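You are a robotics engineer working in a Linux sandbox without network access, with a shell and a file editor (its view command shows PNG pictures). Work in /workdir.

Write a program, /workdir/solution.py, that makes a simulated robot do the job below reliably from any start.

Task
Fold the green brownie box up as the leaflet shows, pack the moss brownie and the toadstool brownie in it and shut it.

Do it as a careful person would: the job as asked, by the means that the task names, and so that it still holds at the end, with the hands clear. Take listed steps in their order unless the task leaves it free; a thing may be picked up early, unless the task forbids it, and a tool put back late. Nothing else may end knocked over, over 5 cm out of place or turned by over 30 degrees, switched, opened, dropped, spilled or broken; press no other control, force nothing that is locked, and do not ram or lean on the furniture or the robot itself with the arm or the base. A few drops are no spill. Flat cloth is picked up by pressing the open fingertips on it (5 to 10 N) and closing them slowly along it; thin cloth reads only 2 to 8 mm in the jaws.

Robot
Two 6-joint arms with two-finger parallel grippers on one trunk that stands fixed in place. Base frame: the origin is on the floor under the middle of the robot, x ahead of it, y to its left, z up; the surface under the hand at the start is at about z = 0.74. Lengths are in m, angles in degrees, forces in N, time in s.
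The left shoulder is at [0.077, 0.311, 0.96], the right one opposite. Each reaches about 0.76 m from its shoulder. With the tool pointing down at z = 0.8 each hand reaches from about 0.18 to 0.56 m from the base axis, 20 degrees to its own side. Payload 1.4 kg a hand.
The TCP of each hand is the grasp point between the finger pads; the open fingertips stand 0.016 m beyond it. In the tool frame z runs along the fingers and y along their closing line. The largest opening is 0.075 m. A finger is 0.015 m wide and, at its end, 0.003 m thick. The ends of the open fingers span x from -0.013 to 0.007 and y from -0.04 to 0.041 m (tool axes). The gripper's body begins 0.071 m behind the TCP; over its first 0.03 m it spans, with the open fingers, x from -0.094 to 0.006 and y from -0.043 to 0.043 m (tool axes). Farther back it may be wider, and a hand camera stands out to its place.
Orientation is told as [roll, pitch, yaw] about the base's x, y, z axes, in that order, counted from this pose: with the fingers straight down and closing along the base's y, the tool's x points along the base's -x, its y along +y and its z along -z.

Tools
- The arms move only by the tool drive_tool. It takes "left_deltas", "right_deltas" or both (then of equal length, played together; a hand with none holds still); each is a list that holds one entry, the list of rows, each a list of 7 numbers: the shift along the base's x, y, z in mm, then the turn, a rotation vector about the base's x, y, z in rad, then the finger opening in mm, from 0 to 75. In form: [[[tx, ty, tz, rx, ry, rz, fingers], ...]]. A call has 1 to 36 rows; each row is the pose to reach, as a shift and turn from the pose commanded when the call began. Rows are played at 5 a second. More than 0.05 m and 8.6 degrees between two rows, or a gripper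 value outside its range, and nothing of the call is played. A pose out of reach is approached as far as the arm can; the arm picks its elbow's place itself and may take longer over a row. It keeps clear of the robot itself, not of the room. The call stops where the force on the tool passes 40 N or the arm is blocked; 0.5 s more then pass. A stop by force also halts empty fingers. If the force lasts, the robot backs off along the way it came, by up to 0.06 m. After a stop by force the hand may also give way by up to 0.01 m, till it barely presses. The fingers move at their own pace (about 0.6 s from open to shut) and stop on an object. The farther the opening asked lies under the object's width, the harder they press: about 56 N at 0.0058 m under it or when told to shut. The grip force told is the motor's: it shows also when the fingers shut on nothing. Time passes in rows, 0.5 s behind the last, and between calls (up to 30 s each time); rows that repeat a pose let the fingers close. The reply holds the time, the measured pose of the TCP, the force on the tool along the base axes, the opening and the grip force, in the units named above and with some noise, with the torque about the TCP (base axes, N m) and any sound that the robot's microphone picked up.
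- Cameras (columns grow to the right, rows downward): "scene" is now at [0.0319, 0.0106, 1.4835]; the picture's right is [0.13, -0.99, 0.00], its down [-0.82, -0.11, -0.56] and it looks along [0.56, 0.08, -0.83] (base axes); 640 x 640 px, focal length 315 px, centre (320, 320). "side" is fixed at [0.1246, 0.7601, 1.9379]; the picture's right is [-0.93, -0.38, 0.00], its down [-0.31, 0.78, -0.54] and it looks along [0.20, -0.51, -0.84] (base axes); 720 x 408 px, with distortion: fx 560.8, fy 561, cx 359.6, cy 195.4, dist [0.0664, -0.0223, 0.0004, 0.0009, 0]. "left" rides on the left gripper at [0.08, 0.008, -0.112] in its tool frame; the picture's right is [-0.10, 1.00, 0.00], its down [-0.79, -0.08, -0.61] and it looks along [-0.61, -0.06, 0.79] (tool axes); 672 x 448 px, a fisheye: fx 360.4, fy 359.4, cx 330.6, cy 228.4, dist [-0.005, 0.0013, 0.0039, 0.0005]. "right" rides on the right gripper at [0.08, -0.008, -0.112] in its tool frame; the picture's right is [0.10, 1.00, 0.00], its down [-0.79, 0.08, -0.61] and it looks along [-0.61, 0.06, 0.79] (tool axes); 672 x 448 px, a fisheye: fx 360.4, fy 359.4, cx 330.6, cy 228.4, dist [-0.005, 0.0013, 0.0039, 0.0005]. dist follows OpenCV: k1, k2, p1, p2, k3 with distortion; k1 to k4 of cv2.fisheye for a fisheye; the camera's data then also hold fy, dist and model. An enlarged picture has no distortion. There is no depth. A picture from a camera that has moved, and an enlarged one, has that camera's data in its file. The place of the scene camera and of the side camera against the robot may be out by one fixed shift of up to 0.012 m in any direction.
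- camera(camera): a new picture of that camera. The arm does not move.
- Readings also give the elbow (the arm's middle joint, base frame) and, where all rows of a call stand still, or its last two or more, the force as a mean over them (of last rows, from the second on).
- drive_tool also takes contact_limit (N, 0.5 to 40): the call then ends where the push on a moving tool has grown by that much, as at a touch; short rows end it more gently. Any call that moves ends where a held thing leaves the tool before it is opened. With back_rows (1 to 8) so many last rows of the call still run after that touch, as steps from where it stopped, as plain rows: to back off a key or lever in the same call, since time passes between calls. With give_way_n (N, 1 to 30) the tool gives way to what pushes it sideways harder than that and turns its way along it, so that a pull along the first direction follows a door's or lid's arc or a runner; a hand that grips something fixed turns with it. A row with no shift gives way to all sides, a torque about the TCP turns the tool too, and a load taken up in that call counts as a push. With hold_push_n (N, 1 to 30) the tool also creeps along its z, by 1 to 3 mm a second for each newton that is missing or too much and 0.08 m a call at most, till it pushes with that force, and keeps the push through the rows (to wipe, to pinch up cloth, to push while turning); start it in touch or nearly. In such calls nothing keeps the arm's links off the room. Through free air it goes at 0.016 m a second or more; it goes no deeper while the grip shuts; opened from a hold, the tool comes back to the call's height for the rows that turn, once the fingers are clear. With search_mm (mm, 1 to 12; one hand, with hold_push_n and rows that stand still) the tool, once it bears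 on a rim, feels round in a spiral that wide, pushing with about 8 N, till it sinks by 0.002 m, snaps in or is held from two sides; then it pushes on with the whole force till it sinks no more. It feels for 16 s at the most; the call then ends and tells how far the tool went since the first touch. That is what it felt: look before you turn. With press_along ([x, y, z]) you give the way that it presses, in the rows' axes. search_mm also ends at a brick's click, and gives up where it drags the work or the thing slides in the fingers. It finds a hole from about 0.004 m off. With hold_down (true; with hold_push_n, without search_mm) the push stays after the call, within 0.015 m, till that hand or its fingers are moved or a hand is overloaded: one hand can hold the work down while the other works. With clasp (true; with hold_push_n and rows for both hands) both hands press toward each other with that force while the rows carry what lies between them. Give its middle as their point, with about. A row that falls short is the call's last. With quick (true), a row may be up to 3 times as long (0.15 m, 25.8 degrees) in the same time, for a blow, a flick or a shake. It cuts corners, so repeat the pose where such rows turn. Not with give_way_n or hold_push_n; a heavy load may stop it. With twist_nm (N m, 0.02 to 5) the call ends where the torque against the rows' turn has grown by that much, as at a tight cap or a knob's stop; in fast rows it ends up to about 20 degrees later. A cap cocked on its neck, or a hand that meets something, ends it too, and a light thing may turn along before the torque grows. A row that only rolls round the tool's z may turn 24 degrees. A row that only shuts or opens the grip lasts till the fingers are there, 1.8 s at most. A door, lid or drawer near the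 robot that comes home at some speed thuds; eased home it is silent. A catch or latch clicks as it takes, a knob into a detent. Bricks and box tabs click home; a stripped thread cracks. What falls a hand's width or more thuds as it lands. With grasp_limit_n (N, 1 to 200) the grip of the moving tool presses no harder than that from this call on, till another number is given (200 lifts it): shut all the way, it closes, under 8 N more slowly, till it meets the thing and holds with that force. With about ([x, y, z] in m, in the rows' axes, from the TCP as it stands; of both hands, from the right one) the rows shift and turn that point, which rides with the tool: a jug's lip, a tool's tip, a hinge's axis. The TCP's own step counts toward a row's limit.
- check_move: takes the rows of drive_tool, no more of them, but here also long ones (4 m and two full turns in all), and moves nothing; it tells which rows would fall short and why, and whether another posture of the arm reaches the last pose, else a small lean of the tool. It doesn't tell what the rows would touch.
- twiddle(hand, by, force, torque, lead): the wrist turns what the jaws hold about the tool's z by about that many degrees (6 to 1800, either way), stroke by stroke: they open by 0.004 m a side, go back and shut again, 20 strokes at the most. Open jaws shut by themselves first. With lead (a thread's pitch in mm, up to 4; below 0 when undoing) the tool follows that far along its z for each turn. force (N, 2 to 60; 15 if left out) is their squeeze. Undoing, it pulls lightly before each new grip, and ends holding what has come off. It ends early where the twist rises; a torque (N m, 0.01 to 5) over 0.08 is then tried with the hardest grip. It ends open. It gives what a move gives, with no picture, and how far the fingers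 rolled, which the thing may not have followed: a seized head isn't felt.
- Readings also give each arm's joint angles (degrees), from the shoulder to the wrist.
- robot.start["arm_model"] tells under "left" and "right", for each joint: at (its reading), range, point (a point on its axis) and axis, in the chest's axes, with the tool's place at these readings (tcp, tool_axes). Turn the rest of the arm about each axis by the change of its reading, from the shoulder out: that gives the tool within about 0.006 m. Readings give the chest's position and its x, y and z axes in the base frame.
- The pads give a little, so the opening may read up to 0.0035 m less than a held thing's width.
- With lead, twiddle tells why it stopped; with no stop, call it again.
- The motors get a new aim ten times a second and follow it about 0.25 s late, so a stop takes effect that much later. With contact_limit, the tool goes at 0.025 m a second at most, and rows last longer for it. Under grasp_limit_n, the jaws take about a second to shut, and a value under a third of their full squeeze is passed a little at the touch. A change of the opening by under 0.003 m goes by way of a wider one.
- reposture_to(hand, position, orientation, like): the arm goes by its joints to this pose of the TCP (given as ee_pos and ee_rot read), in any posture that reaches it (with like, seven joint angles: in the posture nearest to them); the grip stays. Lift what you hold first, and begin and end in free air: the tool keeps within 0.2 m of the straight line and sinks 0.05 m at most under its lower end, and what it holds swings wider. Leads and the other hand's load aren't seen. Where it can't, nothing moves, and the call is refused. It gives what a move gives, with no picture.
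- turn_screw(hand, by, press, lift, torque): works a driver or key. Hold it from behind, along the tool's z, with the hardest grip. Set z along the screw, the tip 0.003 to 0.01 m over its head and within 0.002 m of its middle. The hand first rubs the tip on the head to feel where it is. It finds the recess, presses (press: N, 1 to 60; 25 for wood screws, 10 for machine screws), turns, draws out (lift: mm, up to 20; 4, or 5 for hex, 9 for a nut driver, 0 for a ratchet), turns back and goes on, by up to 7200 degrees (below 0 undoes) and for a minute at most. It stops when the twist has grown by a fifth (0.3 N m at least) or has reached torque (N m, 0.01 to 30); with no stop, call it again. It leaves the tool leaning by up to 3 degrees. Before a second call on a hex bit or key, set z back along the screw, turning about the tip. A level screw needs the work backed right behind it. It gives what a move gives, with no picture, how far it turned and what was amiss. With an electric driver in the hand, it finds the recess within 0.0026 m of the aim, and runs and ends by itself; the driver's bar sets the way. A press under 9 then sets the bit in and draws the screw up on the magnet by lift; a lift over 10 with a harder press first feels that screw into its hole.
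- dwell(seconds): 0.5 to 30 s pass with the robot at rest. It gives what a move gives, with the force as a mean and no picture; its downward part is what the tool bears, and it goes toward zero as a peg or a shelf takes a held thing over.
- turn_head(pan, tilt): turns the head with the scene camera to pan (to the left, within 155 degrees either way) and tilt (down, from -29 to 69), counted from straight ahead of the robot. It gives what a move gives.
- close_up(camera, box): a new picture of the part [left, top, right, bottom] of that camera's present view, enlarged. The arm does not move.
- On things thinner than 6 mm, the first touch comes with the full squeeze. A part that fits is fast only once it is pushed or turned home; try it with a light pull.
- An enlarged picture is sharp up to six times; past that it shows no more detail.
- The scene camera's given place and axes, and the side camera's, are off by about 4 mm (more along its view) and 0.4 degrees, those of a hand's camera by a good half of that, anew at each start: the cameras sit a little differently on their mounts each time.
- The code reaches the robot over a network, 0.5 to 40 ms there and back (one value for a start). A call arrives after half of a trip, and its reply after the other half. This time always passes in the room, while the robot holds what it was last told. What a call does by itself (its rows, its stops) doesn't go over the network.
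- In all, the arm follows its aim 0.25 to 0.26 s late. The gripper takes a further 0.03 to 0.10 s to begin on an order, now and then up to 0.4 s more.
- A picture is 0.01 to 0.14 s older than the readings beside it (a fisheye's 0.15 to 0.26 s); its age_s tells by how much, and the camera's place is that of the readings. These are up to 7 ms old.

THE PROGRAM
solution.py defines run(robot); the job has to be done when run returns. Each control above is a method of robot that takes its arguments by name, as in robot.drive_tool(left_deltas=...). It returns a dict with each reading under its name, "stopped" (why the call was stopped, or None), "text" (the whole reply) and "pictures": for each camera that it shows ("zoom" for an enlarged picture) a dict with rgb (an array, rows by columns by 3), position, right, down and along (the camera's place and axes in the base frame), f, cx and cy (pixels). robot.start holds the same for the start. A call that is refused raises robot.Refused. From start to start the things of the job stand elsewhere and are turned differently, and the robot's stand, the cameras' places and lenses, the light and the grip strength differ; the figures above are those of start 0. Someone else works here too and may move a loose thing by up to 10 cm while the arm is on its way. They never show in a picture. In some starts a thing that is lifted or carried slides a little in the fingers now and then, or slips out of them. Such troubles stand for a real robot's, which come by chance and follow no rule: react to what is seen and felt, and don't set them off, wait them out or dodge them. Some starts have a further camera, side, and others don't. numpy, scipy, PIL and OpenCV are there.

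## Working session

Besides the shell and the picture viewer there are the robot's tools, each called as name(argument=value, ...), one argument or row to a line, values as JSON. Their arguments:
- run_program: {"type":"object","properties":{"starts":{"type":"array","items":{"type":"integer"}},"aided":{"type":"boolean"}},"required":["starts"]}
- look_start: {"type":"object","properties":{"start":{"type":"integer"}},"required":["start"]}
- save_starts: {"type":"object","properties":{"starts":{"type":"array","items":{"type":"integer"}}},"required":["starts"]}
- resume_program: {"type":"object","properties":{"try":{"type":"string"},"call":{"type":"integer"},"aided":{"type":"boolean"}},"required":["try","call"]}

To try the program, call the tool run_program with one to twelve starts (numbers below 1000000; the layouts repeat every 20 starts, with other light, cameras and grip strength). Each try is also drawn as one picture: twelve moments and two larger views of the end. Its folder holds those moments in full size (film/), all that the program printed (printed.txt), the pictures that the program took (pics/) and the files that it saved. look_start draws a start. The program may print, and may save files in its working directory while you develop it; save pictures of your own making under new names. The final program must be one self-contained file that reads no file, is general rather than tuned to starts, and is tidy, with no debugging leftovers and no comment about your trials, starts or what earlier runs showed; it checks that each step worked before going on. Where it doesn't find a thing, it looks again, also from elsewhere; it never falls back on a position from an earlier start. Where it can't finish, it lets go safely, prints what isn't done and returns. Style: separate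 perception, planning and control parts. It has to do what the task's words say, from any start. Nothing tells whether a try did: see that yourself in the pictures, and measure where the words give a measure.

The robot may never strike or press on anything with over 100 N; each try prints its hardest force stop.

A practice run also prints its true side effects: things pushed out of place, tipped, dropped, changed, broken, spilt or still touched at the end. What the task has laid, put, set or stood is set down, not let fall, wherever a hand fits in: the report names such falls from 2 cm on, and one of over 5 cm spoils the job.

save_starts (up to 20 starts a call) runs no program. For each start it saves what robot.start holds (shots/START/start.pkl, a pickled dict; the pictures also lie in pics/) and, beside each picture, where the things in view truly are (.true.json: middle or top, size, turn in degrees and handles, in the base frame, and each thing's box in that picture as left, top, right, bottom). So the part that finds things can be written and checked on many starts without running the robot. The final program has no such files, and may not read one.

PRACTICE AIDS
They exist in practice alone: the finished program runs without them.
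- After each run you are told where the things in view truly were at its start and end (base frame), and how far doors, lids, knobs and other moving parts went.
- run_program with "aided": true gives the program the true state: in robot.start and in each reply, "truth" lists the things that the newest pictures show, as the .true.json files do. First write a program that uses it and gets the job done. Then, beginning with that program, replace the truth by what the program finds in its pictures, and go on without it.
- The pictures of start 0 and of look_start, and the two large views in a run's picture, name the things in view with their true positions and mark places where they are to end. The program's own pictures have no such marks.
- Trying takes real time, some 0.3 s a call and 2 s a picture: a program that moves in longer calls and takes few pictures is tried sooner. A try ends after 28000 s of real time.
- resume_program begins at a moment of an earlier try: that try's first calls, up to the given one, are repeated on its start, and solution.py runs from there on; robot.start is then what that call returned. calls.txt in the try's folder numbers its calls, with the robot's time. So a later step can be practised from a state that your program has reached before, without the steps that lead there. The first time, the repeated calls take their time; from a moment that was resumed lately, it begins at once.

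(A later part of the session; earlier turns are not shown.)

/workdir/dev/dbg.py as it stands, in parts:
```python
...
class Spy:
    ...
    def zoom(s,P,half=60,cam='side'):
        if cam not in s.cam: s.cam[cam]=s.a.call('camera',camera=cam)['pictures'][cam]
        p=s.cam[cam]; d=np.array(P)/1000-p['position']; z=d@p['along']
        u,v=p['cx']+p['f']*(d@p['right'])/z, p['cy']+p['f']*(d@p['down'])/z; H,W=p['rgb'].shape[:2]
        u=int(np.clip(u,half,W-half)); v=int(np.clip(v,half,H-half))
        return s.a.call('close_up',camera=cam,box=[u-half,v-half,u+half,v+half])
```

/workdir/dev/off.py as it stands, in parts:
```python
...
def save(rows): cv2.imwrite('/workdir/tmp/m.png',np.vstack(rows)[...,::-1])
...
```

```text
truly, parts that move: green brownie box right side turns from 90 (shut) to 0 (open) degrees: -0 at the start, -0 to 161 on the way, 89.8 at the end; green brownie box right back ear turns from 90 (shut) to 0 (open) degrees: 0 at the start, -77.6 to 152.2 on the way, 89.5 at the end; green brownie box back wall turns from 90 (shut) to 0 (open) degrees: -0 at the start, -2.3 to 90.4 on the way, 88.1 at the end; green brownie box right front ear turns from 90 (shut) to 0 (open) degrees: -0 at the start, -77.6 to 151 on the way, 89.6 at the end; green brownie box lid flap turns from 90 (shut) to 0 (open) degrees: -0 at the start, -16 to 113.2 on the way, 85.2 at the end; green brownie box right lid wing turns from 90 (shut) to 0 (open) degrees: 0 at the start, -0.4 to 157.8 on the way, 93.3 at the end; green brownie box lid turns from 90 (shut) to 0 (open) degrees: -0 at the start, -0.9 to 94.8 on the way, 94.7 at the end; green brownie box left lid wing turns from 90 (shut) to 0 (open) degrees: 0 at the start, 0 to 155.8 on the way, 92.6 at the end
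Trying to fold the near front ear in: stopped in row 1 (left hand): the force on the tool passed its limit at 40 N (the readings are from after the stop); the commanded pose is now the measured one
The box is folded, packed and shut.

start 49013: the program ran to its end; ended at 823 s after 473 calls; force stops 0; side effects: none; picture: runs/073_start49013/film.png
truly, at the start (base frame, m): green brownie box middle [0.447, -0.144, 0.741], turned 179.0 degrees; moss brownie middle [0.452, 0.139, 0.758], turned -88.0 degrees; green brownie box inside top [0.447, -0.145, 0.743], turned 179.0 degrees; toadstool brownie middle [0.572, 0.142, 0.758], turned -88.0 degrees; green brownie box lid flap middle [0.44, -0.438, 0.741], turned to -0.0 degrees (shut 90.0, open 0.0); cottage fence middle [0.458, 0.325, 0.771], turned -90.0 degrees; marble brownie board middle [0.512, 0.14, 0.744], turned -88.0 degrees; forked fir half middle [0.508, 0.308, 0.788], turned -90.0 degrees; wafer ridge roll middle [0.348, 0.37, 0.76], turned 0.0 degrees; green brownie box inner wall middle [0.452, 0.029, 0.741], turned to -0.0 degrees (shut 90.0, open 0.0); green brownie box right lid wing middle [0.352, -0.346, 0.741], turned to 0.0 degrees (shut 90.0, open 0.0); marble wafer board middle [0.348, 0.37, 0.748], turned -90.0 degrees; green brownie box wall top middle [0.451, -0.006, 0.741], turned to -0.0 degrees (shut 90.0, open 0.0); pointed fir half middle [0.558, 0.308, 0.792], turned -90.0 degrees; green brownie box lid middle [0.442, -0.345, 0.741], turned to -0.0 degrees (shut 90.0, open 0.0); green brownie box right front ear middle [0.347, -0.043, 0.741], turned to -0.0 degrees (shut 90.0, open 0.0)
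truly, at the end (base frame, m): green brownie box middle [0.398, -0.098, 0.741], turned 180.0 degrees; moss brownie middle [0.367, -0.108, 0.753], turned -178.0 degrees; green brownie box inside top [0.398, -0.1, 0.743], turned 180.0 degrees; toadstool brownie middle [0.429, -0.11, 0.753], turned 180.0 degrees; wafer ridge roll middle [0.348, 0.37, 0.76], turned 0.0 degrees; marble wafer board middle [0.348, 0.37, 0.748], turned -90.0 degrees; cottage door middle [0.458, 0.422, 0.775], turned -90.0 degrees; cottage fence middle [0.458, 0.325, 0.771], turned -90.0 degrees; forked fir half middle [0.508, 0.412, 0.788], turned -90.0 degrees; forked fir half middle [0.508, 0.308, 0.788], turned -90.0 degrees; fir drying rack middle [0.508, 0.36, 0.749], turned -90.0 degrees; pointed fir half middle [0.558, 0.412, 0.792], turned -90.0 degrees; green brownie box right back ear middle [0.355, -0.166, 0.773], turned to 89.5 degrees (shut 90.0, open 0.0); green brownie box back wall middle [0.397, -0.171, 0.773], turned to 88.1 degrees (shut 90.0, open 0.0); pointed fir half middle [0.558, 0.308, 0.792], turned -90.0 degrees; green brownie box left back ear middle [0.439, -0.167, 0.773], turned to 89.5 degrees (shut 90.0, open 0.0)
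truly, parts that move: green brownie box lid flap turns from 90 (shut) to 0 (open) degrees: -0 at the start, -8.4 to 122.8 on the way, 85.2 at the end; green brownie box inner wall turns from 90 (shut) to 0 (open) degrees: -0 at the start, -0 to 104.5 on the way, 89.9 at the end; green brownie box right lid wing turns from 90 (shut) to 0 (open) degrees: 0 at the start, -0.4 to 159.6 on the way, 94.8 at the end; green brownie box wall top turns from 90 (shut) to 0 (open) degrees: -0 at the start, -0.3 to 97.1 on the way, 89.4 at the end; green brownie box lid turns from 90 (shut) to 0 (open) degrees: -0 at the start, -1.9 to 94.8 on the way, 94.7 at the end; green brownie box right front ear turns from 90 (shut) to 0 (open) degrees: -0 at the start, -77.9 to 150.6 on the way, 89.6 at the end; green brownie box right back ear turns from 90 (shut) to 0 (open) degrees: 0 at the start, -77.9 to 152.6 on the way, 89.5 at the end; green brownie box back wall turns from 90 (shut) to 0 (open) degrees: -0 at the start, -2.6 to 90.4 on the way, 88.1 at the end
The box is folded, packed and shut.

start 50019: the program ran to its end; ended at 759 s after 427 calls; force stops 0; side effects: none; picture: runs/073_start50019/film.png
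truly, at the start (base frame, m): green brownie box middle [0.345, -0.189, 0.741], turned -170.0 degrees; moss brownie middle [0.554, 0.114, 0.758], turned 107.0 degrees; green brownie box inside top [0.345, -0.191, 0.743], turned -170.0 degrees; toadstool brownie middle [0.44, 0.079, 0.758], turned 107.0 degrees; cottage door middle [0.408, 0.372, 0.775], turned -90.0 degrees; forked fir half middle [0.458, 0.362, 0.788], turned -90.0 degrees; green brownie box back wall middle [0.364, -0.29, 0.741], turned to -0.0 degrees (shut 90.0, open 0.0); green brownie box right side middle [0.244, -0.208, 0.741], turned to -0.0 degrees (shut 90.0, open 0.0); green brownie box left side middle [0.447, -0.17, 0.741], turned to -0.0 degrees (shut 90.0, open 0.0); green brownie box front wall middle [0.326, -0.087, 0.741], turned to -0.0 degrees (shut 90.0, open 0.0); green brownie box right back ear middle [0.262, -0.304, 0.741], turned to 0.0 degrees (shut 90.0, open 0.0); green brownie box left back ear middle [0.464, -0.266, 0.741], turned to 0.0 degrees (shut 90.0, open 0.0); pointed fir half middle [0.508, 0.362, 0.792], turned -90.0 degrees; wafer ridge roll middle [0.298, 0.32, 0.76], turned 0.0 degrees; green brownie box right front ear middle [0.226, -0.112, 0.741], turned to -0.0 degrees (shut 90.0, open 0.0); green brownie box wall top middle [0.32, -0.053, 0.741], turned to -0.0 degrees (shut 90.0, open 0.0)
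truly, at the end (base frame, m): green brownie box middle [0.395, -0.102, 0.741], turned -180.0 degrees; moss brownie middle [0.367, -0.107, 0.753], turned 4.0 degrees; green brownie box inside top [0.395, -0.104, 0.743], turned -180.0 degrees; toadstool brownie middle [0.427, -0.112, 0.753], turned 2.0 degrees; wafer ridge roll middle [0.298, 0.32, 0.76], turned 0.0 degrees; marble wafer board middle [0.298, 0.32, 0.748], turned -90.0 degrees; cottage door middle [0.408, 0.372, 0.775], turned -90.0 degrees; forked fir half middle [0.458, 0.362, 0.788], turned -90.0 degrees; cottage fence middle [0.408, 0.275, 0.771], turned -90.0 degrees; fir drying rack middle [0.458, 0.31, 0.749], turned -90.0 degrees; pointed fir half middle [0.508, 0.362, 0.792], turned -90.0 degrees; forked fir half middle [0.458, 0.258, 0.788], turned -90.0 degrees; green brownie box right back ear middle [0.354, -0.171, 0.773], turned to 89.5 degrees (shut 90.0, open 0.0); green brownie box back wall middle [0.396, -0.175, 0.773], turned to 88.1 degrees (shut 90.0, open 0.0); pointed fir half middle [0.508, 0.258, 0.792], turned -90.0 degrees; green brownie box left back ear middle [0.438, -0.17, 0.773], turned to 89.5 degrees (shut 90.0, open 0.0)
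truly, parts that move: green brownie box back wall turns from 90 (shut) to 0 (open) degrees: -0 at the start, -2 to 90.4 on the way, 88.1 at the end; green brownie box right side turns from 90 (shut) to 0 (open) degrees: -0 at the start, -0 to 161 on the way, 89.8 at the end; green brownie box left side turns from 90 (shut) to 0 (open) degrees: -0 at the start, -0 to 160.6 on the way, 89.8 at the end; green brownie box front wall turns from 90 (shut) to 0 (open) degrees: -0 at the start, -7.7 to 90.2 on the way, 89.6 at the end; green brownie box right back ear turns from 90 (shut) to 0 (open) degrees: 0 at the start, -77.8 to 152.2 on the way, 89.5 at the end; green brownie box left back ear turns from 90 (shut) to 0 (open) degrees: 0 at the start, -76.2 to 150.7 on the way, 89.5 at the end; green brownie box right front ear turns from 90 (shut) to 0 (open) degrees: -0 at the start, -77.8 to 150.2 on the way, 89.6 at the end; green brownie box wall top turns from 90 (shut) to 0 (open) degrees: -0 at the start, -0.3 to 96.9 on the way, 88.7 at the end
The box is folded, packed and shut.

start 51004: the program ran to its end; ended at 789 s after 447 calls; force stops 0; side effects: none; picture: runs/073_start51004/film.png
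truly, at the start (base frame, m): green brownie box middle [0.365, -0.176, 0.741], turned 171.0 degrees; moss brownie middle [0.345, 0.155, 0.758], turned -109.0 degrees; green brownie box inside top [0.364, -0.178, 0.743], turned 171.0 degrees; toadstool brownie middle [0.459, 0.117, 0.758], turned -109.0 degrees; wafer ridge roll middle [0.248, 0.42, 0.76], turned 0.0 degrees; cottage door middle [0.358, 0.472, 0.775], turned -90.0 degrees; cottage fence middle [0.358, 0.375, 0.771], turned -90.0 degrees; marble wafer board middle [0.248, 0.42, 0.748], turned -90.0 degrees; forked fir half middle [0.408, 0.462, 0.788], turned -90.0 degrees; forked fir half middle [0.408, 0.358, 0.788], turned -90.0 degrees; green brownie box right side middle [0.263, -0.16, 0.741], turned to -0.0 degrees (shut 90.0, open 0.0); green brownie box back wall middle [0.348, -0.278, 0.741], turned to -0.0 degrees (shut 90.0, open 0.0); fir drying rack middle [0.408, 0.41, 0.749], turned -90.0 degrees; green brownie box front wall middle [0.381, -0.074, 0.741], turned to -0.0 degrees (shut 90.0, open 0.0); green brownie box left side middle [0.467, -0.193, 0.741], turned to -0.0 degrees (shut 90.0, open 0.0); green brownie box right back ear middle [0.247, -0.256, 0.741], turned to 0.0 degrees (shut 90.0, open 0.0)
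truly, at the end (base frame, m): green brownie box middle [0.406, -0.1, 0.741], turned -179.0 degrees; moss brownie middle [0.377, -0.109, 0.753], turned -178.0 degrees; green brownie box inside top [0.406, -0.102, 0.743], turned -179.0 degrees; toadstool brownie middle [0.436, -0.112, 0.753], turned -178.0 degrees; wafer ridge roll middle [0.248, 0.42, 0.76], turned 0.0 degrees; cottage door middle [0.358, 0.472, 0.775], turned -90.0 degrees; cottage fence middle [0.358, 0.375, 0.771], turned -90.0 degrees; marble wafer board middle [0.248, 0.42, 0.748], turned -90.0 degrees; forked fir half middle [0.408, 0.462, 0.788], turned -90.0 degrees; forked fir half middle [0.408, 0.358, 0.788], turned -90.0 degrees; fir drying rack middle [0.408, 0.41, 0.749], turned -90.0 degrees; pointed fir half middle [0.458, 0.462, 0.792], turned -90.0 degrees; pointed fir half middle [0.458, 0.358, 0.792], turned -90.0 degrees; green brownie box right back ear middle [0.366, -0.169, 0.773], turned to 89.5 degrees (shut 90.0, open 0.0); green brownie box back wall middle [0.408, -0.172, 0.773], turned to 88.1 degrees (shut 90.0, open 0.0); green brownie box left back ear middle [0.45, -0.167, 0.773], turned to 89.5 degrees (shut 90.0, open 0.0)
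truly, parts that move: green brownie box right side turns from 90 (shut) to 0 (open) degrees: -0 at the start, -0 to 161.1 on the way, 89.8 at the end; green brownie box back wall turns from 90 (shut) to 0 (open) degrees: -0 at the start, -2.2 to 90.4 on the way, 88.1 at the end; green brownie box front wall turns from 90 (shut) to 0 (open) degrees: -0 at the start, -7.5 to 90.4 on the way, 89.6 at the end; green brownie box left side turns from 90 (shut) to 0 (open) degrees: -0 at the start, -0 to 159.8 on the way, 89.8 at the end; green brownie box right back ear turns from 90 (shut) to 0 (open) degrees: 0 at the start, -77.9 to 152.9 on the way, 89.5 at the end; green brownie box lid flap turns from 90 (shut) to 0 (open) degrees: -0 at the start, -15.9 to 118.4 on the way, 85.2 at the end; green brownie box right lid wing turns from 90 (shut) to 0 (open) degrees: 0 at the start, -1 to 158.5 on the way, 93.9 at the end; green brownie box lid turns from 90 (shut) to 0 (open) degrees: -0 at the start, -1.5 to 94.8 on the way, 94.7 at the end
The box is folded, packed and shut.
```

```bash
cd /workdir; cmp solution.py runs/073_start40017/solution.py && echo same; python3 - <<'E'
from PIL import Image, ImageDraw
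import glob, numpy as np
M=Image.new('RGB',(1600,900))
for k,d in enumerate(sorted(glob.glob('runs/073_start*'))):
    f=sorted(glob.glob(d+'/pics/*zoom.png'))[-1]
    I=Image.open(f).convert('RGB'); a=np.array(I).astype(float); a=255*np.clip(a/np.percentile(a,99),0,1)**0.8
    I=Image.fromarray(a.astype(np.uint8)).resize((400,400)).crop((0,50,400,350)); ImageDraw.Draw(I).text((3,3),d[14:],fill='red'); M.paste(I,(k%4*400,k//4*300))
M.save('tmp/m.png')
E
grep -n "#" solution.py | grep -i -E "start|run [0-9]|trial|layout|debug|TODO"; grep -n "open(\|pickle\|truth\|^import\|^from" solution.py
```

```text
same
7:import copy
8:import re
9:from collections import Counter
10:from contextlib import suppress
11:from functools import partial
13:import cv2
14:import numpy as np
15:from scipy.ndimage import gaussian_filter1d
16:from scipy.spatial import ConvexHull
17:from scipy.spatial.transform import Rotation
```

View /workdir/tmp/m.png

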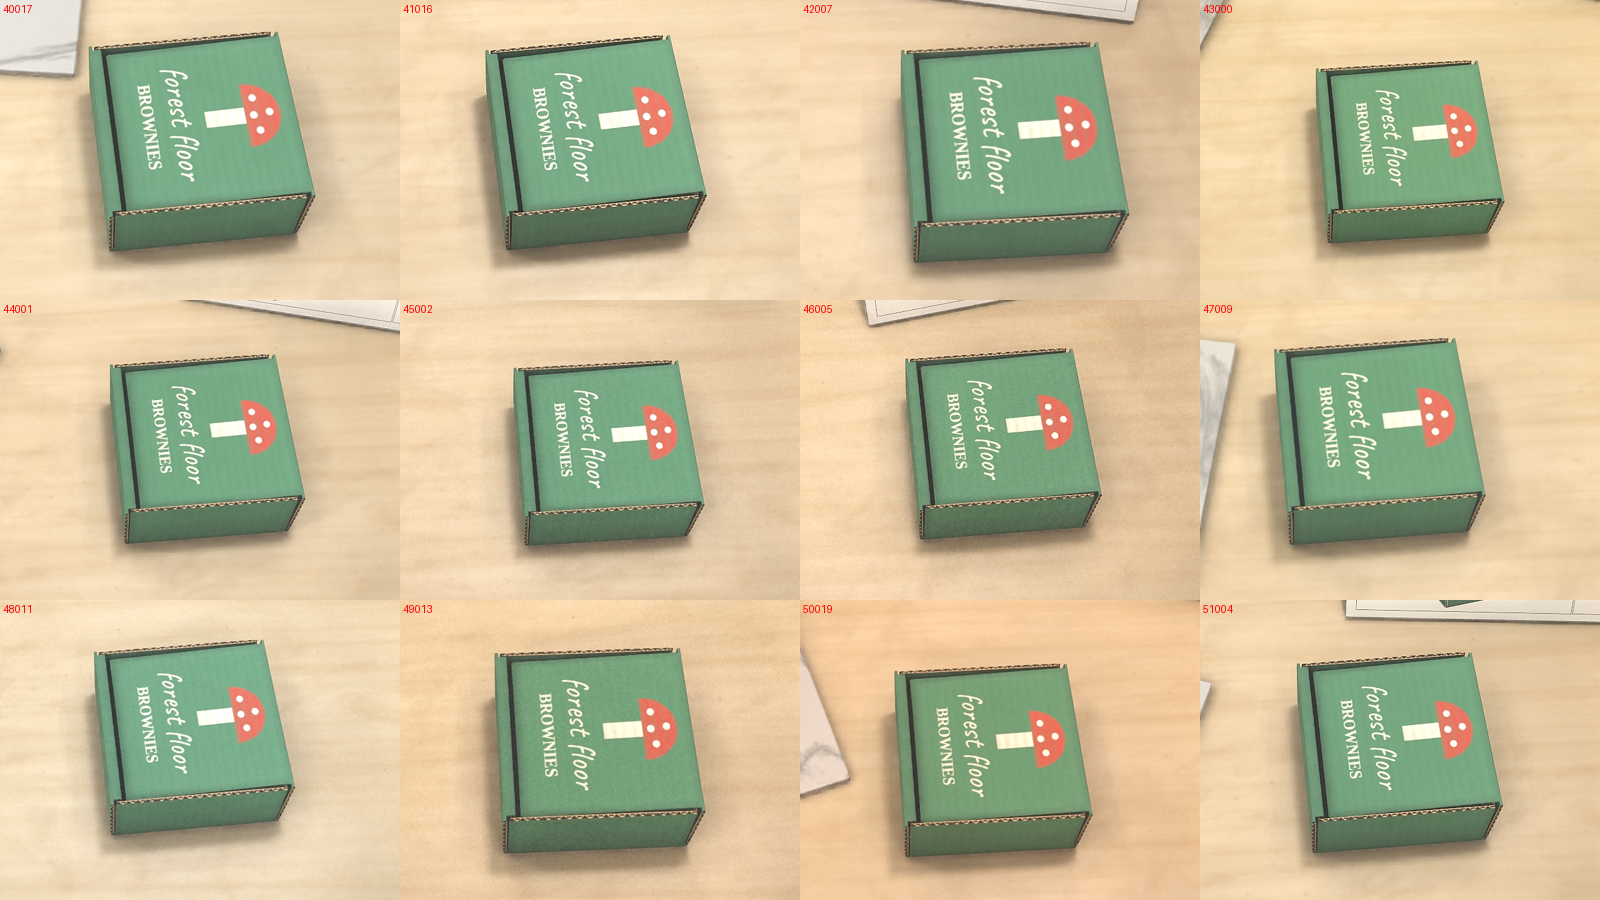

